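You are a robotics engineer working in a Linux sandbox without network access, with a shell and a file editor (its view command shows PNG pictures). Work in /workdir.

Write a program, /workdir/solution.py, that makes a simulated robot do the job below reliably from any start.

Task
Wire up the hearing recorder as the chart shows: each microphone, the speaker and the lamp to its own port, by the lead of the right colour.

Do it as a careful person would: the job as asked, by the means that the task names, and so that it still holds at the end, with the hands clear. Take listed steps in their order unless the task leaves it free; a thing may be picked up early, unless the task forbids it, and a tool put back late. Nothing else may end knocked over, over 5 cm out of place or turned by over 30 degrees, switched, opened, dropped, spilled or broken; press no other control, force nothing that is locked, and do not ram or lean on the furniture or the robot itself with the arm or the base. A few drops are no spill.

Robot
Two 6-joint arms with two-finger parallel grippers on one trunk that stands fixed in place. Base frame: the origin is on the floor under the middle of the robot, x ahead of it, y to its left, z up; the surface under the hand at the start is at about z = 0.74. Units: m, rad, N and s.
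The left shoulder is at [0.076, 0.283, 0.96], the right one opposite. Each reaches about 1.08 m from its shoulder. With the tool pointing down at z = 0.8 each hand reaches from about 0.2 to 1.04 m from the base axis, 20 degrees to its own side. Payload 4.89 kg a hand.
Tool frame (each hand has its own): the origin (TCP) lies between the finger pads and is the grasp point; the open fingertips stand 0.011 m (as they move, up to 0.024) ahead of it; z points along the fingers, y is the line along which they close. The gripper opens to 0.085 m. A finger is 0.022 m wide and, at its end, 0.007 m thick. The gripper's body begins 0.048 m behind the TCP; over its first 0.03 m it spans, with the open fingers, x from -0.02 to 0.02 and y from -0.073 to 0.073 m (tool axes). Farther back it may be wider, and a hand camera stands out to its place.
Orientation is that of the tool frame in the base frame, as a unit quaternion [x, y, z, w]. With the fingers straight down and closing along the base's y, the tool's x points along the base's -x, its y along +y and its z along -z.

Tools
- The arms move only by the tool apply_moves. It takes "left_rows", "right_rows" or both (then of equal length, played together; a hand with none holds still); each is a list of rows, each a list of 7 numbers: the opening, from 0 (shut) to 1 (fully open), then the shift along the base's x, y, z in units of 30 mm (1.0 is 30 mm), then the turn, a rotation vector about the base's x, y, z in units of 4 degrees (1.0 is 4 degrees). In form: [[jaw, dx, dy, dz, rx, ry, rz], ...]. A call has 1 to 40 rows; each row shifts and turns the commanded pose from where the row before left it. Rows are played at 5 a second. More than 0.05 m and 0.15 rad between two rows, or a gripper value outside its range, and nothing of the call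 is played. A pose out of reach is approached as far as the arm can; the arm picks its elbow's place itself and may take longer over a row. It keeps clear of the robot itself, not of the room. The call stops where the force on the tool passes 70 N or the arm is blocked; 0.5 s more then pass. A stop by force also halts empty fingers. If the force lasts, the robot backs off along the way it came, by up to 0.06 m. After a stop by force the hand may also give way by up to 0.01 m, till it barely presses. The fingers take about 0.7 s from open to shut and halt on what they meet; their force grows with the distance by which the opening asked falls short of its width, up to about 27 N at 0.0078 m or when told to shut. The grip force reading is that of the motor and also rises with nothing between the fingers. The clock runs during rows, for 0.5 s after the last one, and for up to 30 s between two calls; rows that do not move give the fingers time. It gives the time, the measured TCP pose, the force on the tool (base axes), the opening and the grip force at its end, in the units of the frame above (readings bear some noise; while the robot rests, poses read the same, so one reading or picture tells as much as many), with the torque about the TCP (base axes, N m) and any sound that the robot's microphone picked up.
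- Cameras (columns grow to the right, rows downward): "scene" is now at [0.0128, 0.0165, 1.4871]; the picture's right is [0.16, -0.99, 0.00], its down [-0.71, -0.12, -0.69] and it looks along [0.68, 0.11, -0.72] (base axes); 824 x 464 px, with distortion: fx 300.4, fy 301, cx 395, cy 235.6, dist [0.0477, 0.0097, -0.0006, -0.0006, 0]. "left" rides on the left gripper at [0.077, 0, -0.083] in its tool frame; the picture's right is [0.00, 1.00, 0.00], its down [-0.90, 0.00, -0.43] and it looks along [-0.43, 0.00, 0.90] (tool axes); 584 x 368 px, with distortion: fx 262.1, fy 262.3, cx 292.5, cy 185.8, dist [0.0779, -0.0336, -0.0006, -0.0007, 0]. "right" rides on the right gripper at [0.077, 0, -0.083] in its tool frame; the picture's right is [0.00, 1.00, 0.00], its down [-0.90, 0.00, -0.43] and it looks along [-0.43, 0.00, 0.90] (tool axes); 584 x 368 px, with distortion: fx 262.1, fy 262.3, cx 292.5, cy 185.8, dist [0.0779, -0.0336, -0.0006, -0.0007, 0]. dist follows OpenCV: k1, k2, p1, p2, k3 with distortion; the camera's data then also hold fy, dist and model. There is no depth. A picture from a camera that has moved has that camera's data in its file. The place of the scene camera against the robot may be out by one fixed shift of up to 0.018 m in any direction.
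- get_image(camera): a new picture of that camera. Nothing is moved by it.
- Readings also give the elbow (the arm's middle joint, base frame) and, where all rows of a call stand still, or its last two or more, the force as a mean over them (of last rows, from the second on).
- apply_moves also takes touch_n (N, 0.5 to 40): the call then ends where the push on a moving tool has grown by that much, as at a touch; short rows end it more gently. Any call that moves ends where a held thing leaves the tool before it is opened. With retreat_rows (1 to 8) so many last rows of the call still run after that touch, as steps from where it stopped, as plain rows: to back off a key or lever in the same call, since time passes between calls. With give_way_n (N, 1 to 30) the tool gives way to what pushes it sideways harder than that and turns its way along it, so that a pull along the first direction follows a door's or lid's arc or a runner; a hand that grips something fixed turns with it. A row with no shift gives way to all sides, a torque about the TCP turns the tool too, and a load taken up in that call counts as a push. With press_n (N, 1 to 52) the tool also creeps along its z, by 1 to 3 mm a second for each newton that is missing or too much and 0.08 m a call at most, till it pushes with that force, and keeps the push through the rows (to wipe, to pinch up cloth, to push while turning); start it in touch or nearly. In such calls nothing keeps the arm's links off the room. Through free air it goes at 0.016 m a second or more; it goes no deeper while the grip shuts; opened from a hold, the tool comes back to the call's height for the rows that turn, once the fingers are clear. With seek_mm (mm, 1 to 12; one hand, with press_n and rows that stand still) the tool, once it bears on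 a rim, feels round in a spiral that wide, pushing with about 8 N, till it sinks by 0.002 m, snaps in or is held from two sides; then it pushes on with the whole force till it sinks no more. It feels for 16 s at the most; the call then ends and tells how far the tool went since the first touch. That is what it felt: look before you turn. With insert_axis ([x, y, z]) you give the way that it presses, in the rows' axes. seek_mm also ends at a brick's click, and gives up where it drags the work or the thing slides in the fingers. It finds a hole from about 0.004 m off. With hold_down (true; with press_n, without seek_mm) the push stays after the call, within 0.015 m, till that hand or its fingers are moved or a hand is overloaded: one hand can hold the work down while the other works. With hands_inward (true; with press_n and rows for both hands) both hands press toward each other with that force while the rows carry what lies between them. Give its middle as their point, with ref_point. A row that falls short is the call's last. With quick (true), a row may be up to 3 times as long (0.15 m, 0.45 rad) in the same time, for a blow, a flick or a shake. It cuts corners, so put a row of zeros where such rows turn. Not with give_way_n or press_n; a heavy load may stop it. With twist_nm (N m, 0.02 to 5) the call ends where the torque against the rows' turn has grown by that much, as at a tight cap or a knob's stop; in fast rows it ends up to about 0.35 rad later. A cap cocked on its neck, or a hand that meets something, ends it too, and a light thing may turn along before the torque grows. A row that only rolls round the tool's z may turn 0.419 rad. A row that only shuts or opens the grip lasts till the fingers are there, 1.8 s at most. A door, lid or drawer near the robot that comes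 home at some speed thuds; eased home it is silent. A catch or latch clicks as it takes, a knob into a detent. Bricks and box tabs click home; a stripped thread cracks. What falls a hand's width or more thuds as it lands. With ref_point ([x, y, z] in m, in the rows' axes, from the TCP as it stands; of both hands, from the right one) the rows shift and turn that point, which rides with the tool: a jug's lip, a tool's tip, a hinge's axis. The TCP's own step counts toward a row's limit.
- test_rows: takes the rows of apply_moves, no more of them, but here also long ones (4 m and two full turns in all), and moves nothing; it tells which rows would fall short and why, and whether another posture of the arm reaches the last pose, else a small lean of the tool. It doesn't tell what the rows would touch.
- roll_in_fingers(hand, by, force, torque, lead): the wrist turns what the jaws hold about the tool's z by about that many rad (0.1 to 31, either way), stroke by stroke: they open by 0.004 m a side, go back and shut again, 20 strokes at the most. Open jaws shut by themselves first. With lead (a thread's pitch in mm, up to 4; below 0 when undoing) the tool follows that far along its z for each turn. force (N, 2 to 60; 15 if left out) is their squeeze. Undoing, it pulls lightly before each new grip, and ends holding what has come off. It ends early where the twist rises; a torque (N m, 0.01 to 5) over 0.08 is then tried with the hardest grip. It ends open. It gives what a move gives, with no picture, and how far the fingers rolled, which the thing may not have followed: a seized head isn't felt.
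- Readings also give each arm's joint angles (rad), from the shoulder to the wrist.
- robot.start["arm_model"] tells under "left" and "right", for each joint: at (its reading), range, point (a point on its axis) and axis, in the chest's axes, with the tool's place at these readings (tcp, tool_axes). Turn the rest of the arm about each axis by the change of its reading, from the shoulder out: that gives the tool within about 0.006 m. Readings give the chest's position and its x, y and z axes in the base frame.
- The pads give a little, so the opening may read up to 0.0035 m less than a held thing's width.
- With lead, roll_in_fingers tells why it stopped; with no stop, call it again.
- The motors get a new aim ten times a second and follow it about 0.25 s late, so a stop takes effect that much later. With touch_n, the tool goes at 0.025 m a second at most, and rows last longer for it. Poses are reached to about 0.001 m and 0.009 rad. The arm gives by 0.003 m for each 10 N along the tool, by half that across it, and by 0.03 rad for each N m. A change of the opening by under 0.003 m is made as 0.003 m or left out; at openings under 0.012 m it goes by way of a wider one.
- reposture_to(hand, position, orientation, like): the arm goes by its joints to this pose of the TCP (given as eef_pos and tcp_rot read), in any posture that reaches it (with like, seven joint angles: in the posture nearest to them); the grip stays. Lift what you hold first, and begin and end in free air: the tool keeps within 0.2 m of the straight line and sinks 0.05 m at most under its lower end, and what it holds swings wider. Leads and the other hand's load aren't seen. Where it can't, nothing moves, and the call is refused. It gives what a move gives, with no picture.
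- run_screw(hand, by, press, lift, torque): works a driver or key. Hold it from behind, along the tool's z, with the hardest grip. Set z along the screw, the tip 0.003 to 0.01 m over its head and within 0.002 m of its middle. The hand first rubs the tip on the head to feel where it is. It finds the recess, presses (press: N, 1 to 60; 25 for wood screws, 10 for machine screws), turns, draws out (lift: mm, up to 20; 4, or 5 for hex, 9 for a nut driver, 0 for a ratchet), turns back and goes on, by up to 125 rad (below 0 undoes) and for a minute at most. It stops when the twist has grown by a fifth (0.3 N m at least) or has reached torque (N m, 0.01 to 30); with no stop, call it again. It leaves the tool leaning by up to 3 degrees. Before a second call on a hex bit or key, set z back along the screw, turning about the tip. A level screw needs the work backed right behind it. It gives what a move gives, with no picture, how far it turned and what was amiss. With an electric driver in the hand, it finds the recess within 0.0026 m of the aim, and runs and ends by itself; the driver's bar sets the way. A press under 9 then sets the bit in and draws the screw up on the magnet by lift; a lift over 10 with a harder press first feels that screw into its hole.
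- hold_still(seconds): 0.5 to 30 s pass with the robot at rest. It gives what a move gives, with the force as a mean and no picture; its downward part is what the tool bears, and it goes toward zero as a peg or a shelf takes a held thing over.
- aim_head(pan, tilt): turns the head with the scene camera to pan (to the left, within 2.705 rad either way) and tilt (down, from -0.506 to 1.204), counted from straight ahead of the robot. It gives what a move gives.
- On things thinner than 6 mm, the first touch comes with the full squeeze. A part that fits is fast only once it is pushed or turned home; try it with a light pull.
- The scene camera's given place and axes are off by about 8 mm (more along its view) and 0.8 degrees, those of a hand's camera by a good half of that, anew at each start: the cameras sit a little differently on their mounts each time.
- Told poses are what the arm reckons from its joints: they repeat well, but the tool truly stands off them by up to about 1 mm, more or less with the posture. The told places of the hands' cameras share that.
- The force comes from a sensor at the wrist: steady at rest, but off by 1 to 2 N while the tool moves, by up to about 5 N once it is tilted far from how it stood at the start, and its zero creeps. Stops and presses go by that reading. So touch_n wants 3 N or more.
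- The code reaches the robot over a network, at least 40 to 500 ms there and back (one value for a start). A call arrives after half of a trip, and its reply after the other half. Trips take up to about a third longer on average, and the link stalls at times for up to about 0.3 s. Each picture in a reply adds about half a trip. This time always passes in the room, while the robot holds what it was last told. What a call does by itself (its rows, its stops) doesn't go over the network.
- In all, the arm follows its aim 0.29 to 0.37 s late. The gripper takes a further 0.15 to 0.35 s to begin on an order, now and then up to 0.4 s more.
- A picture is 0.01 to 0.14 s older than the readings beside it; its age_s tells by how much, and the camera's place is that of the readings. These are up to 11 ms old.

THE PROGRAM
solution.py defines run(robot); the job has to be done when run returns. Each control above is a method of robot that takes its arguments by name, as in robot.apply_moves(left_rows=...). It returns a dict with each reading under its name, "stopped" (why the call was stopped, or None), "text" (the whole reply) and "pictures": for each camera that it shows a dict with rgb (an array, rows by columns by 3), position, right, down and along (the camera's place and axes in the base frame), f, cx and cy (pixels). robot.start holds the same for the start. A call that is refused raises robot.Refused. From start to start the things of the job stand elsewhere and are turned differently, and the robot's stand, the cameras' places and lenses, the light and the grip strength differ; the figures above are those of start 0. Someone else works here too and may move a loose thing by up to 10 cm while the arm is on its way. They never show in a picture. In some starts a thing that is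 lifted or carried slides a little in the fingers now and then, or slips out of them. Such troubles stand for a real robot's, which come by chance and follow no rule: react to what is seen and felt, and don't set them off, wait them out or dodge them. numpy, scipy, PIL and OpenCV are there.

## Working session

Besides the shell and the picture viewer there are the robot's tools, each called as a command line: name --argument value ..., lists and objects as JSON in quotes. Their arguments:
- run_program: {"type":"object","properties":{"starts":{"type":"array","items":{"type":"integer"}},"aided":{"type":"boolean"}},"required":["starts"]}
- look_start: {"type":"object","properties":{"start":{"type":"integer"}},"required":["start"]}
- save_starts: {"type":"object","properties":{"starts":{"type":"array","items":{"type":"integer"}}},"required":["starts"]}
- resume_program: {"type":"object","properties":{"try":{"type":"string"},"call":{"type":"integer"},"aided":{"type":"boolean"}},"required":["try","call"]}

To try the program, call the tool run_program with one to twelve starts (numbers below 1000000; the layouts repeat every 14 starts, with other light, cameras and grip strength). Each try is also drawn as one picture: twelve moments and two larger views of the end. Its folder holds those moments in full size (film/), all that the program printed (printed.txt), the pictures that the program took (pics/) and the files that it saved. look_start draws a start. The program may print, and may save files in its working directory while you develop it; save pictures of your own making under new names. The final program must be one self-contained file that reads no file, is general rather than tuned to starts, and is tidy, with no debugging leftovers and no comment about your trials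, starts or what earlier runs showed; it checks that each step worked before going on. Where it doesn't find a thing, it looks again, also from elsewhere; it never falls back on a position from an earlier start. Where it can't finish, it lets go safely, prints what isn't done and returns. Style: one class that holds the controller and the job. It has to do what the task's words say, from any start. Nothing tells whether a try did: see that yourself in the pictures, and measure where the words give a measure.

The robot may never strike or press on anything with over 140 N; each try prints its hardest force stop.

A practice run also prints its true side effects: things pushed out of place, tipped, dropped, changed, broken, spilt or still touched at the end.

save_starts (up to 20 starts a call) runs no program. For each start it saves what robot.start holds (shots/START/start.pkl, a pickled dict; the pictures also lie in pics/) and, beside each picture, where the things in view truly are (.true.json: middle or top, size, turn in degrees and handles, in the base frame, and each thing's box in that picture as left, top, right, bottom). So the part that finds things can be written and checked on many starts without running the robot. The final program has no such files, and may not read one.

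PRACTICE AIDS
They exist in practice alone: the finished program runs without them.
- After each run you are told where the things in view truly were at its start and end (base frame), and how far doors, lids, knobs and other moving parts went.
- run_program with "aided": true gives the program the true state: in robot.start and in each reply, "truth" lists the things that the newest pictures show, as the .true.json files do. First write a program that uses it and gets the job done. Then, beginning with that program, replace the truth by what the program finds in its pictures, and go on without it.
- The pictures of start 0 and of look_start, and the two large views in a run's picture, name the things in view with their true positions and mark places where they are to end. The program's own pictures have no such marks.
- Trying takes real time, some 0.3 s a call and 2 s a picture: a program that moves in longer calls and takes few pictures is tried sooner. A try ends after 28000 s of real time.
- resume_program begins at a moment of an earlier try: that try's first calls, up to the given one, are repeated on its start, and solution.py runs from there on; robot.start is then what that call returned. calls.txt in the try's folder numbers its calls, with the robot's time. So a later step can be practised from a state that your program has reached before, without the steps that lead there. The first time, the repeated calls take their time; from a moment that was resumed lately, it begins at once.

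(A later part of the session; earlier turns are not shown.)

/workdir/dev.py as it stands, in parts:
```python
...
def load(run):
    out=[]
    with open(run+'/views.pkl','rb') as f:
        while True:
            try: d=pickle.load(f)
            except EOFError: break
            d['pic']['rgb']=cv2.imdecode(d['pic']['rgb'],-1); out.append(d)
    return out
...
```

```bash
cd /workdir && sed -n 720,1116p solution.py
```

```text
            if miss < 2:
                self.note_socket(hand, place, kind, [view for view in views if abs(view.position[1] - place[1]) < 0.1])
        self.note_plugs(hand, views)

    def note_socket(self, hand, place, kind, views):
        socket = next((known for known in self.sockets if np.linalg.norm(known.place - place) < 0.01), None)
        if socket is None:
            socket = SimpleNamespace(place=place, seen={}, labels=[], pin=SOCKET_KINDS[kind][2],
                                     plug=None, tried=False, filled=False, snapped=False)
            self.sockets.append(socket)
        socket.seen[hand] = place
        socket.labels += [word for word in (read_label(view, place, self.yaw) for view in views) if word is not None]

    def note_plugs(self, hand, views):
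        """Notes the plugs in the survey's pictures, and measures the height at which they lie."""
        seen = {colour: [] for colour in COLOURS}
        for view in views:
            rgb = balanced(view, self.edge, self.yaw)
            area = grid(self.over_mat(-0.085, self.across(view.position), 0.015, 0)[0], *frame(self.yaw)[:2], 0.11, 0.24, 0.001)
            for colour in COLOURS:
                seen[colour] += find_plugs(view, rgb, colour, area)
        fixes = [triangulate([(plug.view, project(plug.view, plug.place)) for plug in group])
                 for colour in HUES for group in cluster(seen[colour], 0.025) if len(group) > 1]
        heights = [place[2] for place, miss in fixes if miss < 4]
        if len(heights) > 2:
            self.level[hand] = np.median(heights)
        for colour in COLOURS:
            self.sightings[colour] += seen[colour]

    def square_up(self):
        """Takes the heading and the line of the devices' faces from the row of sockets."""
        self.edge, self.yaw = line_of([socket.place for socket in self.sockets], self.edge)
        shared = [socket.seen["left"] - socket.seen["right"] for socket in self.sockets if len(socket.seen) == len(HANDS)]
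        for socket in self.sockets:
            for hand in set(HANDS) - set(socket.seen):
                socket.seen[hand] = socket.seen[OTHER[hand]] + SIDE[hand] * np.median(shared or [np.zeros(3)], 0)

    def read_wiring(self):
        """Reads the chart and pairs its words with the labels over the sockets. False if that isn't sure."""
        across, likeness = 0.0, 0
        for ahead, aside, up, lean in CHART_VIEWS:
            hand = self.hand_for(across + aside)
            view = self.look_from(hand, self.over_mat(ahead, across + aside, up, lean))
            corners = find_sheet(view, self.edge, self.yaw)
            if corners is None:
                across += 0.15 if across <= 0 else -0.3
                continue
            across = float(np.clip(self.across(corners.mean(0)), -0.3, 0.3))
            rows = read_chart(flatten_sheet(view, corners))
            if 2 * len(rows) != len(self.sockets):
                continue
            colours = name_colours([hue for _, _, hue in rows])
            likeness = np.maximum(likeness, [[max((word @ label for label in socket.labels), default=0)
                                              for socket in self.sockets] for row in rows for word in row[:2]])
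            picks, lead = match_words(likeness)
            if colours and lead > 0.04:
                self.ends = [self.sockets[pick] for pick in picks]
                for number, socket in enumerate(self.ends):
                    socket.colour, socket.mate = colours[number // 2], self.ends[number ^ 1]
                return True
        return False

    def get_bearings(self):
        self.find_workplace()
        for shift in (0, 0.035, -0.02):
            for hand in HANDS:
                self.survey(hand, shift)
            if len(self.level) == len(HANDS):
                self.square_up()
                if self.read_wiring():
                    break
        else:
            raise RuntimeError("the chart could not be matched with the sockets")
        for socket in self.ends[::2]:
            self.share_out(socket, [group[0] for group in cluster(self.sightings[socket.colour], 0.025)])

    # Finding a plug

    def share_out(self, socket, plugs):
        """Gives the lead's open sockets their plugs, left to left and right to right. False if `socket` gets none."""
        waiting = sorted((end for end in (socket, socket.mate) if not end.filled), key=lambda end: self.across(end.place))
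        if len(plugs) >= len(waiting):
            for end, plug in zip(waiting, sorted(plugs[:len(waiting)], key=lambda plug: self.across(plug.place))):
                end.plug = plug
            return True
        if plugs and socket.plug and socket.mate.plug:
            owner = min(waiting, key=lambda end: np.linalg.norm(end.plug.place - plugs[0].place))
            owner.plug = plugs[0]
            return owner is socket
        return False

    def plugs_in(self, hand, view, colour, middle, depth, width):
        """The plugs of a colour that lie about `middle`, short of the devices."""
        area = grid(np.array([*middle[:2], self.level[hand]]), *frame(self.yaw)[1::-1], width, depth, 0.001)
        area = area[(area[:, 0] - self.edge) @ heading(self.yaw) < -0.012]
        return find_plugs(view, balanced(view, self.edge, self.yaw), colour, area) if len(area) > 20 else []

    def locate(self, socket):
        """Looks for the socket's plug where it was last seen, then all over the mat. Gives the hand for it, or None."""
        last = socket.plug.place if socket.plug else socket.place - 0.06 * heading(self.yaw)
        ahead, across = (last - self.edge) @ heading(self.yaw), self.across(last)
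        sweep = itertools.product((-0.07, -0.2), np.linspace(-0.5, 0.5, 9) * self.width)
        spots = [(ahead, across)] + sorted(sweep, key=lambda spot: np.hypot(spot[0] - ahead, spot[1] - across))
        for ahead, across in spots:
            hand = self.hand_for((across + self.across(socket.place)) / 2)
            self.jaw[hand] = PICK_OPENING / JAW_SPAN
            view = self.look_from(hand, self.over_mat(min(ahead, -0.05) - 0.035, across, 0.135, 12))
            middle = self.over_mat(ahead, across, 0, 0)[0]
            if self.share_out(socket, self.plugs_in(hand, view, socket.colour, middle, 0.24, 0.34)):
                return hand if abs(wrap(socket.plug.yaw - self.yaw)) < np.radians(110) else None
        return None

    # Picking up and laying down

    def grasp_pose(self, plug, above=0.0):
        return plug.place - GRIP_BACK * heading(plug.yaw) + (GRIP_RISE + above) * UP, tool_turn(plug.yaw, LEAN)

    def look_closer(self, hand, socket):
        """The socket's plug as the hand sees it from just over it: a list of one, or none."""
        view = self.look_from(hand, self.grasp_pose(socket.plug, 0.05))
        return self.plugs_in(hand, view, socket.colour, socket.plug.place, 0.06, 0.06)[:1]

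    def close_in(self, socket):
        """Brings a hand over the socket's plug once two looks agree on its place. Gives the hand, or None."""
        earlier = []
        for _ in range(3):
            hand = self.locate(socket)
            if hand is None:
                return None
            plug = socket.plug
            for other in self.look_closer(hand, socket) + earlier:
                if np.linalg.norm(other.place - plug.place) < 0.004 and abs(wrap(other.yaw - plug.yaw)) < 0.3:
                    plug.place, plug.yaw = (plug.place + other.place) / 2, plug.yaw + wrap(other.yaw - plug.yaw) / 2
                    return hand
            earlier = [plug]
        return None

    def grasp(self, hand, plug, flatten):
        """Pinches a plug by its body. Gives the body's middle in the tool frame, or None.

        With `flatten` the plug is then pressed on the mat, which turns it level if it stood on its nose.
        """
        if not self.move(hand, self.grasp_pose(plug, 0.022), step=0.01, touch_n=5):
            return None
        if not self.move(hand, self.grasp_pose(plug, 0.002 * flatten), step=0.005, touch_n=5):
            place, turn = self.pose(hand)
            if place[2] > plug.place[2] + GRIP_RISE + 0.004:
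                return None
            self.move(hand, (place + 0.001 * UP, turn))
        self.set_jaw(hand, 0)
        if flatten and self.holds(hand):
            for lead in FLATTENING_LEADS:
                self.push(hand, self.pose(hand)[0] - lead * UP)
        if not self.holds(hand):
            self.let_go(hand)
            return None
        place, turn = self.pose(hand)
        return turn.inv().apply(plug.place - place) * (1, 0, 1)

    def holds(self, hand):
        return abs(self.reply[f"{hand}_grip_width"] - PLUG_WIDTH) < 0.0015

    def let_go(self, hand):
        """Opens the fingers a little and draws them up and back."""
        self.set_jaw(hand, 0.022)
        place, turn = self.aim[hand]
        back = turn.apply([1, 0, 0]) * (1, 1, 0)
        self.move(hand, (place + 0.003 * back + 0.02 * UP, turn), (place + 0.02 * back + 0.05 * UP, turn), step=0.015)

    def free_place(self, hand, socket):
        """Where the socket's plug can lie with no lead under or beside it, by the picture in which it was found."""
        view, ahead = socket.plug.view, heading(self.yaw)
        taken = any_lead(balanced(view, self.edge, self.yaw))
        places = [self.over_mat(-0.06, self.across(view.position) + aside, self.level[hand] - SURFACE_Z, 0)[0]
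                  for aside in np.linspace(-0.12, 0.12, 25)]
        return min(places, key=lambda place: cover(view, taken, place - 0.025 * ahead, self.yaw, 0.11, 0.05)
                   + 0.1 * np.linalg.norm(place - socket.place))

    def lay_down(self, hand, socket, behind=0.0):
        """Lays the socket's plug, held so far `behind` its middle, on a free place, pointing at the devices."""
        socket.plug.place = self.free_place(hand, socket)
        spot = SimpleNamespace(place=socket.plug.place - behind * heading(self.yaw), yaw=self.yaw)
        over = self.grasp_pose(spot, 0.06)
        place, turn = self.aim[hand]
        lifted = np.array([*place[:2], over[0][2]]) - 0.02 * heading(self.yaw), turn
        if self.move(hand, lifted, over, step=0.01, touch_n=8):
            self.move(hand, self.grasp_pose(spot, 0.002), step=0.005, touch_n=5)
        self.let_go(hand)

    def fetch_by_cord(self, socket):
        """Takes a plug that lies on or against something by its cord and lays it in the open."""
        hand = self.locate(socket)
        if hand is None:
            return
        plug = [*self.look_closer(hand, socket), socket.plug][0]
        spot = clear_cord(balanced(plug.view, self.edge, self.yaw), socket.colour, plug)
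        self.jaw[hand] = CORD_OPENING / JAW_SPAN
        if self.move(hand, self.grasp_pose(spot, 0.045), step=0.01, touch_n=5):
            self.move(hand, self.grasp_pose(spot, -0.006), step=0.005, touch_n=4)
            place, turn = self.pose(hand)
            self.move(hand, (place + 0.0015 * UP, turn))
            self.set_jaw(hand, 0)
            self.lay_down(hand, socket, np.linalg.norm(spot.place - plug.place))

    # Plugging in

    def gap(self, hand, home):
        """How far the held plug's body stands short of its place against the face."""
        return (home - self.pose(hand)[0]) @ heading(self.yaw)

    def push(self, hand, place):
        """Aims the hand at a place that the held plug may not reach; the arm's spring then pushes it."""
        return self.play(hand, between(self.aim[hand], (place, self.aim[hand][1]), 0.003), 2) and self.holds(hand)

    def nudge(self, hand, lead):
        """Aims straight ahead of where the hand stands, which centres the plug in the socket and bounds the force."""
        return self.push(hand, self.pose(hand)[0] + lead * heading(self.yaw))

    def feed(self, hand, home, leads, last_gap):
        """Nudges the plug on, harder each time it stalls, till it snaps in."""
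        for lead in leads:
            gain = lead
            while gain > STALL and self.gap(hand, home) > last_gap and not self.heard("snap"):
                before = self.gap(hand, home)
                if not self.nudge(hand, lead):
                    return
                gain = before - self.gap(hand, home)

    def hold_board(self, hand, socket):
        """Presses the loose board down with this hand, at its near edge and a little aside of the socket."""
        spot = 0.018 - self.depth, self.across(socket.place) + SIDE[hand] * 0.17
        mat = self.level[hand] - PLUG_WIDTH / 2 + FINGER_REACH - SURFACE_Z
        self.jaw[hand] = 0.0
        if self.fly(hand, self.over_mat(*spot, mat + 0.08, 0)) and self.move(hand, self.over_mat(*spot, mat + 0.012, 0)):
            self.move(hand, self.over_mat(*spot, mat - 0.005, 0), step=0.004, touch_n=4)
            if self.reply["stopped"]:
                self.play(hand, [], rest=5, press_n=HOLDING_FORCE, hold_down=True)
                self.aim[hand] = self.pose(hand)

    def press_home(self, hand, home, socket):
        """Pushes an entered plug till it snaps in; against a stiff socket the other hand holds the board."""
        self.feed(hand, home, FREE_LEADS[1:], -0.003)
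        stiff = not self.heard("snap") and self.nudge(hand, 0)
        if stiff:
            self.hold_board(OTHER[hand], socket)
            self.feed(hand, home, HELD_LEADS, self.gap(hand, home) - 0.009)
        if self.heard("snap"):
            self.nudge(hand, FREE_LEADS[0])
        self.nudge(hand, 0)
        if stiff:
            self.park(OTHER[hand])

    def withdraw(self, hand, home, pin):
        """Draws the plug back with a light pull. False if it is stuck in the socket."""
        while self.gap(hand, home) < pin + 0.005:
            before = self.gap(hand, home)
            self.nudge(hand, -FREE_LEADS[0])
            if self.gap(hand, home) < before + STALL or self.force(hand) @ heading(self.yaw) > 10:
                self.nudge(hand, 0)
                return False
        return True

    def regrip(self, hand):
        """Takes a plug that sticks in its socket farther back, for the fingers may have met the device."""
        self.set_jaw(hand, 0.022)
        place, turn = self.pose(hand)
        self.move(hand, (place - 0.006 * heading(self.yaw), turn))
        self.set_jaw(hand, 0)

    def follow_board(self, hand, socket):
        """Looks past the held plug at the empty sockets; if the board has slid, moves all places along with it."""
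        view = self.look(hand)
        ahead, left, _ = frame(self.yaw)
        known = np.array([other.seen[hand] for other in self.sockets if not other.filled])
        planes = (socket.seen[hand] + depth * ahead for depth in (0, -0.015, 0.015))
        moves = []
        for _, pixel, _ in next(filter(None, (find_rings(view, plane, self.yaw, 0.24, 0.03, 0.8) for plane in planes)), []):
            shifts = np.array([on_plane(view.position, rays(view, pixel)[0], place, UP) - place for place in known])
            nearest = np.linalg.norm(shifts, axis=1).argmin()
            if abs(shifts[nearest] @ ahead) < 0.025 and abs(shifts[nearest] @ left) < 0.012:
                moves.append(((known[nearest] - socket.place) @ left, shifts[nearest] @ ahead, shifts[nearest] @ left))
        if not moves:
            return
        across, back, aside = np.array(moves).T
        slide, swing = np.linalg.lstsq([*np.c_[across ** 0, -across], (0, 0.05)], [*back, 0], rcond=None)[0]
        if np.hypot(slide, np.median(aside)) > 0.002:
            pivot, shift, turn = socket.place, slide * ahead + np.median(aside) * left, Rotation.from_rotvec(swing * UP)
            self.edge, self.yaw = pivot + shift + turn.apply(self.edge - pivot), self.yaw + swing
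            for other in self.sockets:
                other.place = pivot + shift + turn.apply(other.place - pivot)
                other.seen = {side: pivot + shift + turn.apply(place - pivot) for side, place in other.seen.items()}

    def seat(self, hand, socket, grip):
        """The hand's pose with the held plug home in the socket."""
        turn = tool_turn(self.yaw, LEAN)
        return socket.seen[hand] - PLUG_LENGTH / 2 * heading(self.yaw) - turn.apply(grip), turn

    def carry(self, hand, socket, grip):
        """Takes the held plug before its socket, with a look at that on the way. False if the plug was lost."""
        place, turn = self.aim[hand]
        home, level = self.seat(hand, socket, grip)
        aside = np.copysign(0.04, self.across(place) - self.across(home))
        outlook = home + (-0.036, aside, 0.035) @ frame(self.yaw)
        if not self.move(hand, (place + 0.045 * UP, turn), (outlook, level), step=0.02) or not self.holds(hand):
            return False
        self.follow_board(hand, socket)
        home, level = self.seat(hand, socket, grip)
        stops = [(home + offset @ frame(self.yaw), level) for offset in ((-0.032, 0, 0.025), (-socket.pin - 0.008, 0, 0))]
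        return self.move(hand, *stops, step=0.01, touch_n=8) and self.holds(hand)

    def insert(self, hand, socket, grip):
        """Feels for the socket's mouth with the held plug and presses the plug in. True if it stays in the socket."""
        ahead = heading(self.yaw)
        place, turn = self.seat(hand, socket, grip)
        self.sounds.clear()
        for aside, up in FEELING:
            home = place + (0, aside, up) @ frame(self.yaw)
            self.move(hand, (home - (socket.pin + 0.003) * ahead, turn), step=0.004)
            self.push(hand, home - (socket.pin - 0.003) * ahead)
            self.feed(hand, home, FREE_LEADS[:1], -0.003)
            deep = self.gap(hand, home) < CATCH_DEPTH + socket.pin / 4
            if self.heard("snap") or deep or not self.withdraw(hand, home, socket.pin):
                self.press_home(hand, home, socket)
                if not self.heard("snap"):
                    if self.withdraw(hand, home, socket.pin):
                        return False
                    self.regrip(hand)
                    self.press_home(hand, home, socket)
                return True
            if not self.holds(hand):
                break
        return False

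    def connect(self, socket):
        hand = self.close_in(socket)
        grip = self.grasp(hand, socket.plug, flatten=socket.tried) if hand else None
        socket.tried = True
        if grip is None:
            return
        if self.carry(hand, socket, grip) and self.insert(hand, socket, grip):
            socket.filled, socket.snapped = True, self.heard("snap")
        if self.holds(hand) and not socket.filled:
            self.lay_down(hand, socket)
        else:
            self.let_go(hand)

    # The job

    def plug_all(self):
        starts = [self.across(end.plug.place if end.plug else end.place) for end in self.ends]
        goals = [self.across(end.place) for end in self.ends]
        for number in best_order(starts, goals, [n for n, end in enumerate(self.ends) if end.filled]):
            for step in (self.connect, self.connect, self.fetch_by_cord) * 2 + (self.connect,):
                if not self.ends[number].filled:
                    step(self.ends[number])

    def inspect(self):
        """Looks along the row; a socket whose hole shows has lost its plug."""
        for across in np.linspace(0.375, -0.375, 4) * self.width * SIDE[self.busy]:
            hand = self.hand_for(across)
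            self.jaw[hand] = 1.0
            view = self.look_from(hand, self.over_mat(-0.09, across, 0.135, 20))
            for socket in self.ends:
                near = socket.filled and abs(self.across(socket.place) - across) < 0.13
                if near and find_rings(view, socket.seen[hand], self.yaw, 0.008, 0.008, least=0.84):
                    socket.filled = socket.snapped = False

    def stand_clear(self):
        """Lets go of any plug and lifts both hands straight off the work."""
        for hand in HANDS:
            self.aim[hand] = self.pose(hand)
            if self.holds(hand):
                self.let_go(hand)
            place, turn = self.aim[hand]
            self.move(hand, (np.array([*place[:2], max(place[2], SURFACE_Z + 0.2)]), turn))

    def work(self):
        try:
            self.get_bearings()
            for _ in range(2):
                self.plug_all()
                self.inspect()
                if all(socket.filled for socket in self.ends):
                    break
            self.park(self.busy)
        except (RuntimeError, self.robot.Refused) as trouble:
            print(f"Stopped early: {trouble}")
            self.stand_clear()
        if not self.ends:
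            print("Not done: no lead was plugged in.")
        for socket in self.ends:
            if not socket.snapped:
                print(f"Not done: the {socket.colour} lead is not home in its socket at {np.round(socket.place, 3)}.")


def run(robot):
    Wiring(robot).work()
```

```bash
cd /workdir && awk '{ if (length($0) > m) m = length($0) } END { print "max line", m }' solution.py; python - <<'E'
import ast,re,collections
s=open('solution.py').read(); t=ast.parse(s)
names=collections.Counter(re.findall(r'[A-Za-z_]\w*',s))
defs=[n.name for n in ast.walk(t) if isinstance(n,(ast.FunctionDef,ast.ClassDef))]
for n in t.body:
    if isinstance(n,ast.Assign):
        for x in ast.walk(n.targets[0]):
            if isinstance(x,ast.Name): defs.append(x.id)
    if isinstance(n,(ast.Import,ast.ImportFrom)): defs+= [a.asname or a.name for a in n.names]
print('unused',[d for d in defs if names[d]<2])
print('classes',[n.name for n in ast.walk(t) if isinstance(n,ast.ClassDef)])
print('open/truth', 'open(' in s, 'truth' in s)
E
cp solution.py keep/final_v2.py; md5sum solution.py; python -c "print([n%14 for n in (1413,2805,4209,5610,7000,8401,9802,11203,12604,14006,15407,16808)])"
```

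```text
max line 129
unused ['__init__']
classes ['Wiring']
open/truth False False
03044d6b97e17eed474e5813d6bc144a  solution.py
[13, 5, 9, 10, 0, 1, 2, 3, 4, 6, 7, 8]
```

run_program --starts '[1413,2805,4209,5610,7000,8401,9802,11203,12604,14006,15407,16808]' --aided false

```text
start 1413: the program ran to its end; ended at 759 s after 374 calls; force stops 0; side effects: none; picture: runs/024_start1413/film.png
truly, at the start (base frame, m): red lead middle [0.734, 0.116, 0.753]; red plug middle [0.844, 0.082, 0.756], turned -89.0 degrees; red plug middle [0.843, 0.154, 0.756], turned -89.0 degrees; blue lead middle [0.733, 0.246, 0.753]; blue plug middle [0.842, 0.212, 0.756], turned -89.0 degrees; blue plug middle [0.842, 0.284, 0.756], turned -89.0 degrees; green lead middle [0.735, -0.013, 0.753]; green plug middle [0.845, -0.048, 0.756], turned -89.0 degrees; green plug middle [0.844, 0.024, 0.756], turned -89.0 degrees; yellow lead middle [0.736, -0.144, 0.753]; yellow plug middle [0.845, -0.106, 0.756], turned -89.0 degrees; yellow plug middle [0.846, -0.178, 0.756], turned -89.0 degrees; white lead middle [0.739, -0.403, 0.753]; white plug middle [0.848, -0.366, 0.756], turned -90.0 degrees; white plug middle [0.849, -0.438, 0.756], turned -89.0 degrees; orange lead middle [0.738, -0.274, 0.753]
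truly, at the end (base frame, m): red lead middle [0.803, 0.141, 0.763]; red plug middle [0.891, 0.018, 0.776], turned -90.0 degrees; red plug middle [0.889, 0.272, 0.776], turned -88.0 degrees; blue lead middle [0.783, 0.039, 0.763]; blue plug middle [0.891, -0.02, 0.776], turned -90.0 degrees; blue plug middle [0.89, 0.098, 0.776], turned -89.0 degrees; green lead middle [0.8, 0.063, 0.762]; green plug middle [0.892, -0.058, 0.776], turned -90.0 degrees; green plug middle [0.889, 0.184, 0.776], turned -88.0 degrees; yellow lead middle [0.801, -0.217, 0.765]; yellow plug middle [0.891, -0.096, 0.776], turned -89.0 degrees; yellow plug middle [0.893, -0.338, 0.776], turned -91.0 degrees; white lead middle [0.819, -0.281, 0.77]; white plug middle [0.891, -0.134, 0.776], turned -89.0 degrees; white plug middle [0.895, -0.427, 0.776], turned -90.0 degrees; orange lead middle [0.785, -0.209, 0.761]

start 2805: the program ran to its end; ended at 721 s after 354 calls; force stops 0; side effects: none; picture: runs/024_start2805/film.png
truly, at the start (base frame, m): red lead middle [0.733, 0.216, 0.753]; red plug middle [0.843, 0.181, 0.756], turned -90.0 degrees; red plug middle [0.843, 0.253, 0.756], turned -90.0 degrees; blue lead middle [0.733, 0.346, 0.753]; blue plug middle [0.842, 0.311, 0.756], turned -90.0 degrees; blue plug middle [0.842, 0.383, 0.756], turned -90.0 degrees; green lead middle [0.734, 0.086, 0.753]; green plug middle [0.844, 0.051, 0.756], turned -90.0 degrees; green plug middle [0.843, 0.123, 0.756], turned -90.0 degrees; yellow lead middle [0.735, -0.044, 0.753]; yellow plug middle [0.844, -0.007, 0.756], turned -90.0 degrees; yellow plug middle [0.845, -0.079, 0.756], turned -90.0 degrees; white lead middle [0.737, -0.304, 0.753]; white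 plug middle [0.846, -0.267, 0.756], turned -90.0 degrees; white plug middle [0.846, -0.339, 0.756], turned -90.0 degrees; orange lead middle [0.736, -0.174, 0.753]
truly, at the end (base frame, m): red lead middle [0.802, 0.24, 0.763]; red plug middle [0.889, 0.117, 0.776], turned -90.0 degrees; red plug middle [0.888, 0.371, 0.776], turned -89.0 degrees; blue lead middle [0.782, 0.139, 0.763]; blue plug middle [0.89, 0.079, 0.776], turned -90.0 degrees; blue plug middle [0.889, 0.197, 0.776], turned -89.0 degrees; green lead middle [0.799, 0.163, 0.762]; green plug middle [0.89, 0.041, 0.776], turned -90.0 degrees; green plug middle [0.888, 0.283, 0.776], turned -89.0 degrees; yellow lead middle [0.8, -0.118, 0.765]; yellow plug middle [0.889, 0.003, 0.776], turned -89.0 degrees; yellow plug middle [0.891, -0.24, 0.776], turned -90.0 degrees; white lead middle [0.817, -0.182, 0.77]; white plug middle [0.89, -0.035, 0.776], turned -90.0 degrees; white plug middle [0.892, -0.328, 0.776], turned -90.0 degrees; orange lead middle [0.783, -0.109, 0.761]

start 4209: the program ran to its end; ended at 710 s after 355 calls; force stops 0; side effects: none; picture: runs/024_start4209/film.png
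truly, at the start (base frame, m): red lead middle [0.68, 0.271, 0.753]; red plug middle [0.789, 0.232, 0.756], turned -91.0 degrees; red plug middle [0.79, 0.304, 0.756], turned -92.0 degrees; blue lead middle [0.684, 0.401, 0.753]; blue plug middle [0.792, 0.362, 0.756], turned -91.0 degrees; blue plug middle [0.794, 0.434, 0.756], turned -92.0 degrees; green lead middle [0.677, 0.141, 0.753]; green plug middle [0.785, 0.102, 0.756], turned -91.0 degrees; green plug middle [0.787, 0.174, 0.756], turned -92.0 degrees; yellow lead middle [0.674, 0.011, 0.753]; yellow plug middle [0.784, 0.044, 0.756], turned -92.0 degrees; yellow plug middle [0.782, -0.028, 0.756], turned -91.0 degrees; white lead middle [0.667, -0.249, 0.753]; white plug middle [0.777, -0.215, 0.756], turned -92.0 degrees; white plug middle [0.775, -0.288, 0.756], turned -91.0 degrees; orange lead middle [0.67, -0.119, 0.753]
truly, at the end (base frame, m): red lead middle [0.75, 0.294, 0.763]; red plug middle [0.833, 0.168, 0.776], turned -92.0 degrees; red plug middle [0.84, 0.422, 0.776], turned -91.0 degrees; blue lead middle [0.727, 0.192, 0.763]; blue plug middle [0.832, 0.129, 0.776], turned -92.0 degrees; blue plug middle [0.835, 0.247, 0.776], turned -91.0 degrees; green lead middle [0.743, 0.216, 0.762]; green plug middle [0.831, 0.092, 0.776], turned -92.0 degrees; green plug middle [0.836, 0.333, 0.776], turned -90.0 degrees; yellow lead middle [0.736, -0.064, 0.765]; yellow plug middle [0.83, 0.053, 0.776], turned -91.0 degrees; yellow plug middle [0.823, -0.189, 0.776], turned -93.0 degrees; white lead middle [0.752, -0.129, 0.769]; white plug middle [0.829, 0.015, 0.776], turned -91.0 degrees; white plug middle [0.821, -0.277, 0.776], turned -92.0 degrees; orange lead middle [0.719,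 -0.056, 0.761]

start 5610: the program ran to its end; ended at 625 s after 330 calls; force stops 0; side effects: none; picture: runs/024_start5610/film.png
truly, at the start (base frame, m): red lead middle [0.728, 0.219, 0.753]; red plug middle [0.836, 0.181, 0.756], turned -91.0 degrees; red plug middle [0.838, 0.253, 0.756], turned -92.0 degrees; blue lead middle [0.731, 0.35, 0.753]; blue plug middle [0.839, 0.311, 0.756], turned -91.0 degrees; blue plug middle [0.841, 0.383, 0.756], turned -92.0 degrees; green lead middle [0.724, 0.09, 0.753]; green plug middle [0.832, 0.051, 0.756], turned -91.0 degrees; green plug middle [0.834, 0.123, 0.756], turned -92.0 degrees; yellow lead middle [0.721, -0.04, 0.753]; yellow plug middle [0.831, -0.007, 0.756], turned -92.0 degrees; yellow plug middle [0.829, -0.079, 0.756], turned -91.0 degrees; white lead middle [0.714, -0.3, 0.753]; white plug middle [0.824, -0.267, 0.756], turned -92.0 degrees; white plug middle [0.822, -0.339, 0.756], turned -91.0 degrees; orange lead middle [0.717, -0.17, 0.753]
truly, at the end (base frame, m): red lead middle [0.797, 0.243, 0.763]; red plug middle [0.879, 0.116, 0.776], turned -92.0 degrees; red plug middle [0.886, 0.37, 0.776], turned -91.0 degrees; blue lead middle [0.772, 0.142, 0.763]; blue plug middle [0.877, 0.078, 0.776], turned -92.0 degrees; blue plug middle [0.881, 0.196, 0.776], turned -91.0 degrees; green lead middle [0.79, 0.164, 0.762]; green plug middle [0.877, 0.04, 0.776], turned -92.0 degrees; green plug middle [0.883, 0.282, 0.776], turned -91.0 degrees; yellow lead middle [0.782, -0.116, 0.765]; yellow plug middle [0.876, 0.002, 0.776], turned -91.0 degrees; yellow plug middle [0.87, -0.241, 0.776], turned -92.0 degrees; white lead middle [0.798, -0.181, 0.769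]; white plug middle [0.875, -0.036, 0.776], turned -92.0 degrees; white plug middle [0.867, -0.329, 0.776], turned -92.0 degrees; orange lead middle [0.765, -0.107, 0.761]

start 7000: the program ran to its end; ended at 748 s after 381 calls; force stops 0; side effects: none; picture: runs/024_start7000/film.png
truly, at the start (base frame, m): red lead middle [0.668, 0.27, 0.753]; red plug middle [0.777, 0.234, 0.756], turned -90.0 degrees; red plug middle [0.777, 0.306, 0.756], turned -90.0 degrees; blue lead middle [0.668, 0.4, 0.753]; blue plug middle [0.777, 0.364, 0.756], turned -90.0 degrees; blue plug middle [0.777, 0.436, 0.756], turned -90.0 degrees; green lead middle [0.668, 0.14, 0.753]; green plug middle [0.777, 0.104, 0.756], turned -90.0 degrees; green plug middle [0.777, 0.176, 0.756], turned -90.0 degrees; yellow lead middle [0.668, 0.01, 0.753]; yellow plug middle [0.777, 0.046, 0.756], turned -90.0 degrees; yellow plug middle [0.777, -0.026, 0.756], turned -90.0 degrees; white lead middle [0.668, -0.25, 0.753]; white plug middle [0.777, -0.214, 0.756], turned -90.0 degrees; white plug middle [0.777, -0.286, 0.756], turned -90.0 degrees; orange lead middle [0.668, -0.12, 0.753]
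truly, at the end (base frame, m): red lead middle [0.737, 0.295, 0.763]; red plug middle [0.824, 0.171, 0.776], turned -91.0 degrees; red plug middle [0.823, 0.425, 0.776], turned -90.0 degrees; blue lead middle [0.717, 0.193, 0.763]; blue plug middle [0.824, 0.132, 0.776], turned -90.0 degrees; blue plug middle [0.824, 0.25, 0.776], turned -90.0 degrees; green lead middle [0.734, 0.216, 0.762]; green plug middle [0.824, 0.095, 0.776], turned -91.0 degrees; green plug middle [0.824, 0.336, 0.776], turned -89.0 degrees; yellow lead middle [0.733, -0.064, 0.765]; yellow plug middle [0.824, 0.056, 0.776], turned -89.0 degrees; yellow plug middle [0.824, -0.186, 0.776], turned -91.0 degrees; white lead middle [0.75, -0.128, 0.769]; white plug middle [0.824, 0.018, 0.776], turned -89.0 degrees; white plug middle [0.824, -0.274, 0.776], turned -91.0 degrees; orange lead middle [0.716, -0.056, 0.761]

start 8401: the program ran to its end; ended at 624 s after 343 calls; force stops 0; side effects: none; picture: runs/024_start8401/film.png
truly, at the start (base frame, m): red lead middle [0.668, 0.27, 0.753]; red plug middle [0.777, 0.234, 0.756], turned -90.0 degrees; red plug middle [0.777, 0.306, 0.756], turned -90.0 degrees; blue lead middle [0.668, 0.4, 0.753]; blue plug middle [0.777, 0.364, 0.756], turned -90.0 degrees; blue plug middle [0.777, 0.436, 0.756], turned -90.0 degrees; green lead middle [0.668, 0.14, 0.753]; green plug middle [0.777, 0.104, 0.756], turned -90.0 degrees; green plug middle [0.777, 0.176, 0.756], turned -90.0 degrees; yellow lead middle [0.668, 0.01, 0.753]; yellow plug middle [0.777, 0.046, 0.756], turned -90.0 degrees; yellow plug middle [0.777, -0.026, 0.756], turned -90.0 degrees; white lead middle [0.668, -0.25, 0.753]; white plug middle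 [0.777, -0.214, 0.756], turned -90.0 degrees; white plug middle [0.777, -0.286, 0.756], turned -90.0 degrees; orange lead middle [0.668, -0.12, 0.753]
truly, at the end (base frame, m): red lead middle [0.737, 0.294, 0.763]; red plug middle [0.823, 0.17, 0.776], turned -91.0 degrees; red plug middle [0.823, 0.425, 0.776], turned -89.0 degrees; blue lead middle [0.716, 0.192, 0.763]; blue plug middle [0.823, 0.132, 0.776], turned -90.0 degrees; blue plug middle [0.823, 0.25, 0.776], turned -90.0 degrees; green lead middle [0.733, 0.216, 0.762]; green plug middle [0.823, 0.094, 0.776], turned -91.0 degrees; green plug middle [0.822, 0.336, 0.776], turned -89.0 degrees; yellow lead middle [0.732, -0.065, 0.765]; yellow plug middle [0.822, 0.055, 0.776], turned -89.0 degrees; yellow plug middle [0.823, -0.187, 0.776], turned -91.0 degrees; white lead middle [0.749, -0.128, 0.769]; white plug middle [0.823, 0.018, 0.776], turned -90.0 degrees; white plug middle [0.823, -0.275, 0.776], turned -91.0 degrees; orange lead middle [0.715, -0.056, 0.761]

start 9802: the program ran to its end; ended at 823 s after 367 calls; force stops 0; side effects: none; picture: runs/024_start9802/film.png
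truly, at the start (base frame, m): red lead middle [0.668, 0.32, 0.753]; red plug middle [0.777, 0.284, 0.756], turned -90.0 degrees; red plug middle [0.777, 0.356, 0.756], turned -90.0 degrees; blue lead middle [0.668, 0.45, 0.753]; blue plug middle [0.777, 0.414, 0.756], turned -90.0 degrees; blue plug middle [0.777, 0.486, 0.756], turned -90.0 degrees; green lead middle [0.668, 0.19, 0.753]; green plug middle [0.777, 0.154, 0.756], turned -90.0 degrees; green plug middle [0.777, 0.226, 0.756], turned -90.0 degrees; yellow lead middle [0.668, 0.06, 0.753]; yellow plug middle [0.777, 0.096, 0.756], turned -90.0 degrees; yellow plug middle [0.777, 0.024, 0.756], turned -90.0 degrees; white lead middle [0.668, -0.2, 0.753]; white plug middle [0.777, -0.164, 0.756], turned -90.0 degrees; white plug middle [0.777, -0.236, 0.756], turned -90.0 degrees; orange lead middle [0.668, -0.07, 0.753]
truly, at the end (base frame, m): red lead middle [0.738, 0.345, 0.763]; red plug middle [0.824, 0.221, 0.776], turned -91.0 degrees; red plug middle [0.824, 0.475, 0.776], turned -89.0 degrees; blue lead middle [0.717, 0.243, 0.763]; blue plug middle [0.824, 0.183, 0.776], turned -90.0 degrees; blue plug middle [0.824, 0.3, 0.776], turned -90.0 degrees; green lead middle [0.734, 0.267, 0.762]; green plug middle [0.824, 0.145, 0.776], turned -91.0 degrees; green plug middle [0.824, 0.387, 0.776], turned -89.0 degrees; yellow lead middle [0.733, -0.014, 0.765]; yellow plug middle [0.824, 0.106, 0.776], turned -89.0 degrees; yellow plug middle [0.824, -0.136, 0.776], turned -91.0 degrees; white lead middle [0.75, -0.077, 0.769]; white plug middle [0.824, 0.069, 0.776], turned -90.0 degrees; white plug middle [0.823, -0.224, 0.776], turned -91.0 degrees; orange lead middle [0.716, -0.005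, 0.761]

start 11203: the program ran to its end; ended at 643 s after 335 calls; force stops 0; side effects: none; picture: runs/024_start11203/film.png
truly, at the start (base frame, m): red lead middle [0.668, 0.27, 0.753]; red plug middle [0.777, 0.234, 0.756], turned -90.0 degrees; red plug middle [0.777, 0.306, 0.756], turned -90.0 degrees; blue lead middle [0.668, 0.4, 0.753]; blue plug middle [0.777, 0.364, 0.756], turned -90.0 degrees; blue plug middle [0.777, 0.436, 0.756], turned -90.0 degrees; green lead middle [0.668, 0.14, 0.753]; green plug middle [0.777, 0.104, 0.756], turned -90.0 degrees; green plug middle [0.777, 0.176, 0.756], turned -90.0 degrees; yellow lead middle [0.668, 0.01, 0.753]; yellow plug middle [0.777, 0.046, 0.756], turned -90.0 degrees; yellow plug middle [0.777, -0.026, 0.756], turned -90.0 degrees; white lead middle [0.668, -0.25, 0.753]; white plug middle [0.777, -0.214, 0.756], turned -90.0 degrees; white plug middle [0.777, -0.286, 0.756], turned -90.0 degrees; orange lead middle [0.668, -0.12, 0.753]
truly, at the end (base frame, m): red lead middle [0.736, 0.294, 0.763]; red plug middle [0.823, 0.17, 0.776], turned -91.0 degrees; red plug middle [0.823, 0.424, 0.776], turned -89.0 degrees; blue lead middle [0.716, 0.192, 0.763]; blue plug middle [0.823, 0.132, 0.776], turned -90.0 degrees; blue plug middle [0.823, 0.25, 0.776], turned -90.0 degrees; green lead middle [0.732, 0.217, 0.762]; green plug middle [0.822, 0.094, 0.776], turned -91.0 degrees; green plug middle [0.822, 0.336, 0.776], turned -89.0 degrees; yellow lead middle [0.732, -0.064, 0.765]; yellow plug middle [0.823, 0.056, 0.776], turned -89.0 degrees; yellow plug middle [0.823, -0.186, 0.776], turned -91.0 degrees; white lead middle [0.749, -0.128, 0.769]; white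 plug middle [0.823, 0.018, 0.776], turned -90.0 degrees; white plug middle [0.823, -0.275, 0.776], turned -91.0 degrees; orange lead middle [0.715, -0.056, 0.761]

start 12604: the program ran to its end; ended at 717 s after 360 calls; force stops 0; side effects: none; picture: runs/024_start12604/film.png
truly, at the start (base frame, m): red lead middle [0.668, 0.32, 0.753]; red plug middle [0.777, 0.284, 0.756], turned -90.0 degrees; red plug middle [0.777, 0.356, 0.756], turned -90.0 degrees; blue lead middle [0.668, 0.45, 0.753]; blue plug middle [0.777, 0.414, 0.756], turned -90.0 degrees; blue plug middle [0.777, 0.486, 0.756], turned -90.0 degrees; green lead middle [0.668, 0.19, 0.753]; green plug middle [0.777, 0.154, 0.756], turned -90.0 degrees; green plug middle [0.777, 0.226, 0.756], turned -90.0 degrees; yellow lead middle [0.668, 0.06, 0.753]; yellow plug middle [0.777, 0.096, 0.756], turned -90.0 degrees; yellow plug middle [0.777, 0.024, 0.756], turned -90.0 degrees; white lead middle [0.668, -0.2, 0.753]; white plug middle [0.777, -0.164, 0.756], turned -90.0 degrees; white plug middle [0.777, -0.236, 0.756], turned -90.0 degrees; orange lead middle [0.668, -0.07, 0.753]
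truly, at the end (base frame, m): red lead middle [0.737, 0.344, 0.763]; red plug middle [0.824, 0.22, 0.776], turned -91.0 degrees; red plug middle [0.822, 0.474, 0.776], turned -89.0 degrees; blue lead middle [0.716, 0.242, 0.763]; blue plug middle [0.824, 0.182, 0.776], turned -90.0 degrees; blue plug middle [0.823, 0.3, 0.776], turned -90.0 degrees; green lead middle [0.733, 0.266, 0.762]; green plug middle [0.824, 0.144, 0.776], turned -91.0 degrees; green plug middle [0.823, 0.386, 0.776], turned -89.0 degrees; yellow lead middle [0.732, -0.014, 0.765]; yellow plug middle [0.823, 0.106, 0.776], turned -89.0 degrees; yellow plug middle [0.823, -0.136, 0.776], turned -91.0 degrees; white lead middle [0.749, -0.078, 0.769]; white plug middle [0.824, 0.068, 0.776], turned -90.0 degrees; white plug middle [0.822, -0.224, 0.776], turned -91.0 degrees; orange lead middle [0.715, -0.006, 0.761]

start 14006: the program ran to its end; ended at 843 s after 379 calls; force stops 0; side effects: none; picture: runs/024_start14006/film.png
truly, at the start (base frame, m): red lead middle [0.668, 0.22, 0.753]; red plug middle [0.777, 0.184, 0.756], turned -90.0 degrees; red plug middle [0.777, 0.256, 0.756], turned -90.0 degrees; blue lead middle [0.668, 0.35, 0.753]; blue plug middle [0.777, 0.314, 0.756], turned -90.0 degrees; blue plug middle [0.777, 0.386, 0.756], turned -90.0 degrees; green lead middle [0.668, 0.09, 0.753]; green plug middle [0.777, 0.054, 0.756], turned -90.0 degrees; green plug middle [0.777, 0.126, 0.756], turned -90.0 degrees; yellow lead middle [0.668, -0.04, 0.753]; yellow plug middle [0.777, -0.004, 0.756], turned -90.0 degrees; yellow plug middle [0.777, -0.076, 0.756], turned -90.0 degrees; white lead middle [0.668, -0.3, 0.753]; white plug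 middle [0.777, -0.264, 0.756], turned -90.0 degrees; white plug middle [0.777, -0.336, 0.756], turned -90.0 degrees; orange lead middle [0.668, -0.17, 0.753]
truly, at the end (base frame, m): red lead middle [0.738, 0.244, 0.763]; red plug middle [0.824, 0.12, 0.776], turned -91.0 degrees; red plug middle [0.824, 0.374, 0.776], turned -89.0 degrees; blue lead middle [0.717, 0.143, 0.763]; blue plug middle [0.823, 0.082, 0.776], turned -90.0 degrees; blue plug middle [0.824, 0.2, 0.776], turned -90.0 degrees; green lead middle [0.734, 0.167, 0.762]; green plug middle [0.825, 0.044, 0.776], turned -91.0 degrees; green plug middle [0.824, 0.286, 0.776], turned -89.0 degrees; yellow lead middle [0.734, -0.114, 0.765]; yellow plug middle [0.825, 0.006, 0.776], turned -89.0 degrees; yellow plug middle [0.825, -0.236, 0.776], turned -91.0 degrees; white lead middle [0.75, -0.178, 0.769]; white plug middle [0.824, -0.032, 0.775], turned -90.0 degrees; white plug middle [0.825, -0.324, 0.776], turned -91.0 degrees; orange lead middle [0.716, -0.106, 0.761]

start 15407: the program ran to its end; ended at 767 s after 360 calls; force stops 0; side effects: none; picture: runs/024_start15407/film.png
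truly, at the start (base frame, m): red lead middle [0.668, 0.22, 0.753]; red plug middle [0.777, 0.184, 0.756], turned -90.0 degrees; red plug middle [0.777, 0.256, 0.756], turned -90.0 degrees; blue lead middle [0.668, 0.35, 0.753]; blue plug middle [0.777, 0.314, 0.756], turned -90.0 degrees; blue plug middle [0.777, 0.386, 0.756], turned -90.0 degrees; green lead middle [0.668, 0.09, 0.753]; green plug middle [0.777, 0.054, 0.756], turned -90.0 degrees; green plug middle [0.777, 0.126, 0.756], turned -90.0 degrees; yellow lead middle [0.668, -0.04, 0.753]; yellow plug middle [0.777, -0.004, 0.756], turned -90.0 degrees; yellow plug middle [0.777, -0.076, 0.756], turned -90.0 degrees; white lead middle [0.668, -0.3, 0.753]; white plug middle [0.777, -0.264, 0.756], turned -90.0 degrees; white plug middle [0.777, -0.336, 0.756], turned -90.0 degrees; orange lead middle [0.668, -0.17, 0.753]
truly, at the end (base frame, m): red lead middle [0.738, 0.244, 0.763]; red plug middle [0.824, 0.12, 0.776], turned -91.0 degrees; red plug middle [0.824, 0.374, 0.776], turned -89.0 degrees; blue lead middle [0.716, 0.142, 0.763]; blue plug middle [0.823, 0.082, 0.776], turned -90.0 degrees; blue plug middle [0.824, 0.2, 0.776], turned -90.0 degrees; green lead middle [0.734, 0.167, 0.762]; green plug middle [0.824, 0.044, 0.776], turned -91.0 degrees; green plug middle [0.824, 0.286, 0.776], turned -89.0 degrees; yellow lead middle [0.733, -0.114, 0.765]; yellow plug middle [0.824, 0.006, 0.776], turned -90.0 degrees; yellow plug middle [0.823, -0.236, 0.776], turned -91.0 degrees; white lead middle [0.749, -0.178, 0.769]; white plug middle [0.824, -0.032, 0.776], turned -90.0 degrees; white plug middle [0.822, -0.324, 0.776], turned -91.0 degrees; orange lead middle [0.716, -0.106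, 0.761]

start 16808: the program ran to its end; ended at 677 s after 364 calls; force stops 0; side effects: none; picture: runs/024_start16808/film.png
truly, at the start (base frame, m): red lead middle [0.668, 0.27, 0.753]; red plug middle [0.777, 0.234, 0.756], turned -90.0 degrees; red plug middle [0.777, 0.306, 0.756], turned -90.0 degrees; blue lead middle [0.668, 0.4, 0.753]; blue plug middle [0.777, 0.364, 0.756], turned -90.0 degrees; blue plug middle [0.777, 0.436, 0.756], turned -90.0 degrees; green lead middle [0.668, 0.14, 0.753]; green plug middle [0.777, 0.104, 0.756], turned -90.0 degrees; green plug middle [0.777, 0.176, 0.756], turned -90.0 degrees; yellow lead middle [0.668, 0.01, 0.753]; yellow plug middle [0.777, 0.046, 0.756], turned -90.0 degrees; yellow plug middle [0.777, -0.026, 0.756], turned -90.0 degrees; white lead middle [0.668, -0.25, 0.753]; white plug middle [0.777, -0.214, 0.756], turned -90.0 degrees; white plug middle [0.777, -0.286, 0.756], turned -90.0 degrees; orange lead middle [0.668, -0.12, 0.753]
truly, at the end (base frame, m): red lead middle [0.737, 0.295, 0.763]; red plug middle [0.823, 0.17, 0.776], turned -91.0 degrees; red plug middle [0.823, 0.425, 0.776], turned -89.0 degrees; blue lead middle [0.716, 0.192, 0.763]; blue plug middle [0.823, 0.132, 0.776], turned -90.0 degrees; blue plug middle [0.823, 0.25, 0.776], turned -90.0 degrees; green lead middle [0.732, 0.216, 0.762]; green plug middle [0.822, 0.094, 0.776], turned -91.0 degrees; green plug middle [0.822, 0.336, 0.776], turned -89.0 degrees; yellow lead middle [0.732, -0.065, 0.765]; yellow plug middle [0.822, 0.056, 0.776], turned -89.0 degrees; yellow plug middle [0.823, -0.187, 0.776], turned -91.0 degrees; white lead middle [0.749, -0.128, 0.769]; white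 plug middle [0.823, 0.018, 0.776], turned -90.0 degrees; white plug middle [0.823, -0.274, 0.776], turned -91.0 degrees; orange lead middle [0.716, -0.056, 0.761]
```

```bash
cd /workdir && for d in runs/024_*; do echo "$d printed=[$(cat $d/printed.txt | head -5)] snaps=$(grep -ci snap $d/calls.txt) thud=$(grep -ci thud $d/calls.txt)"; done; ls runs/024_start1413 runs/024_start1413/film; head -5 runs/024_start1413/calls.txt; md5sum solution.py keep/final_v2.py
```

```text
runs/024_start11203 printed=[] snaps=0 thud=0
runs/024_start12604 printed=[] snaps=0 thud=0
runs/024_start14006 printed=[] snaps=0 thud=0
runs/024_start1413 printed=[] snaps=0 thud=0
runs/024_start15407 printed=[] snaps=0 thud=0
runs/024_start16808 printed=[] snaps=0 thud=0
runs/024_start2805 printed=[] snaps=0 thud=0
runs/024_start4209 printed=[] snaps=0 thud=0
runs/024_start5610 printed=[] snaps=0 thud=0
runs/024_start7000 printed=[] snaps=0 thud=0
runs/024_start8401 printed=[] snaps=0 thud=0
runs/024_start9802 printed=[] snaps=0 thud=0
runs/024_start1413:
calls.txt
film
film.png
pics
printed.txt
solution.py

runs/024_start1413/film:
00_0s.png
01_25s.png
02_64s.png
03_115s.png
04_150s.png
05_191s.png
06_239s.png
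07_299s.png
08_372s.png
09_517s.png
10_639s.png
11_759s.png
1 2.4 s apply_moves
2 5.1 s apply_moves
3 8.1 s apply_moves
4 8.3 s get_image
5 11.4 s apply_moves
03044d6b97e17eed474e5813d6bc144a  solution.py
03044d6b97e17eed474e5813d6bc144a  keep/final_v2.py
```

View /workdir/runs/024_start1413/film.png

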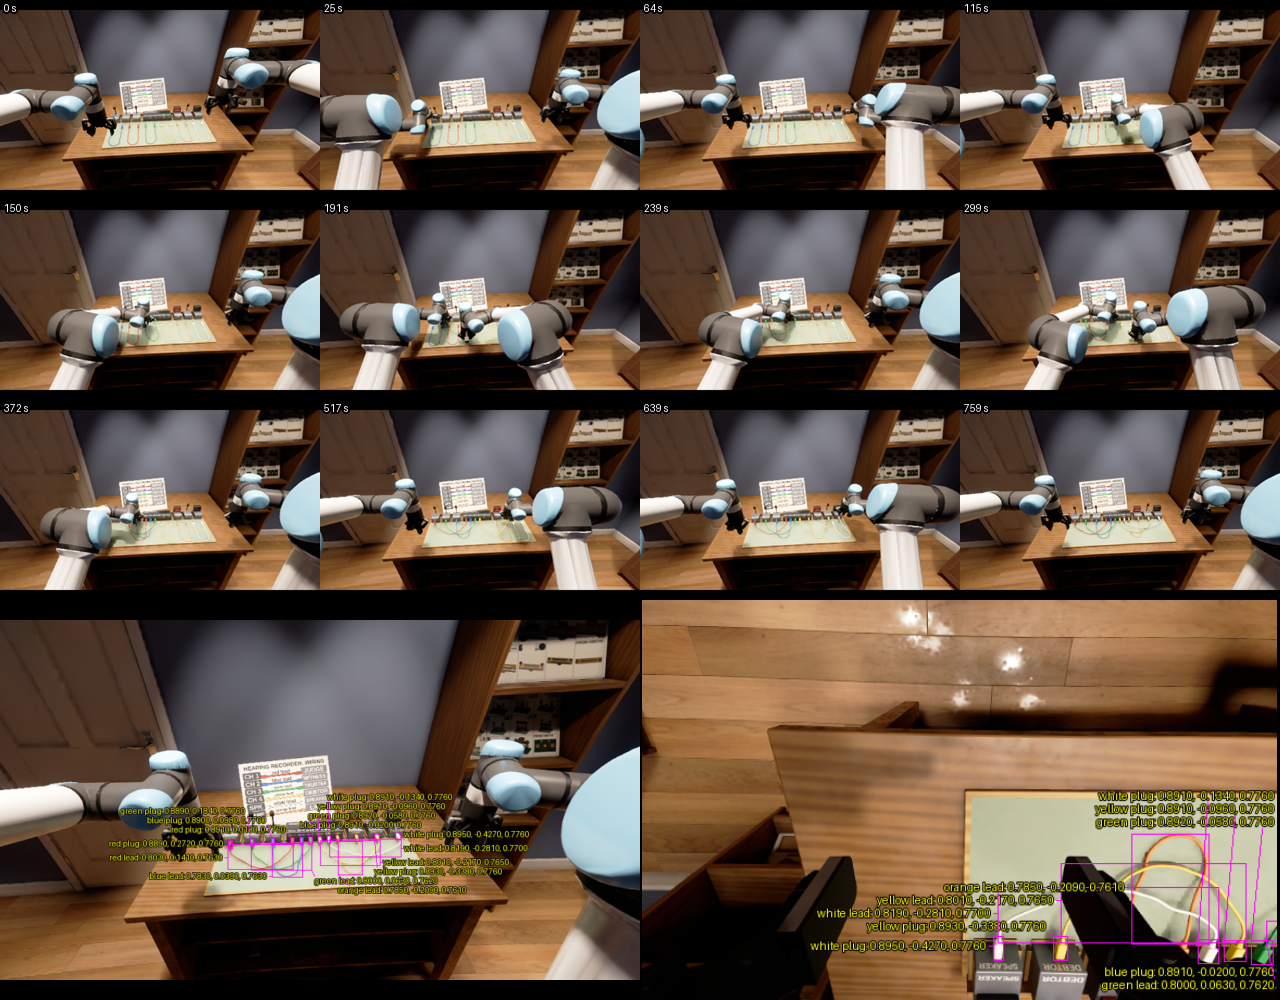

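```bash
cd /workdir && ls runs/024_start1413/pics | grep png | tail -8; ls runs/024_start1413/pics | grep png | head -30 | tr '\n' ' '; python - <<'E'
import glob,cv2,numpy as np,json
rows=[]
for d in sorted(glob.glob('runs/024_*')):
    ps=sorted(glob.glob(d+'/pics/*.png'))[-4:]
    ims=[]
    for p in ps:
        j=json.load(open(p[:-4]+'.json'))
        im=cv2.imread(p); im=cv2.rotate(im,cv2.ROTATE_180)
        pos=j.get('position',[0,0,0])
        ims.append((-pos[1],im))
    ims.sort(key=lambda t:t[0])
    r=np.hstack([cv2.resize(i,(584,368))[20:200,60:524] for _,i in ims])
    cv2.putText(r,d[-10:],(4,16),0,.55,(0,255,255),2)
    rows.append(r)
cv2.imwrite('v/e1.png',np.vstack(rows[:6])); cv2.imwrite('v/e2.png',np.vstack(rows[6:]))
E
```

```text
366_right.png
380_right.png
382_right.png
387_right.png
412_right.png
414_right.png
418_left.png
420_left.png
000_left.png 000_right.png 000_scene.png 005_left.png 009_right.png 013_left.png 016_left.png 018_left.png 020_left.png 023_left.png 025_left.png 027_left.png 030_left.png 034_right.png 037_right.png 039_right.png 041_right.png 044_right.png 046_right.png 048_right.png 051_right.png 054_right.png 056_right.png 059_right.png 065_right.png 085_left.png 087_left.png 093_left.png 122_left.png 124_left.png 
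```

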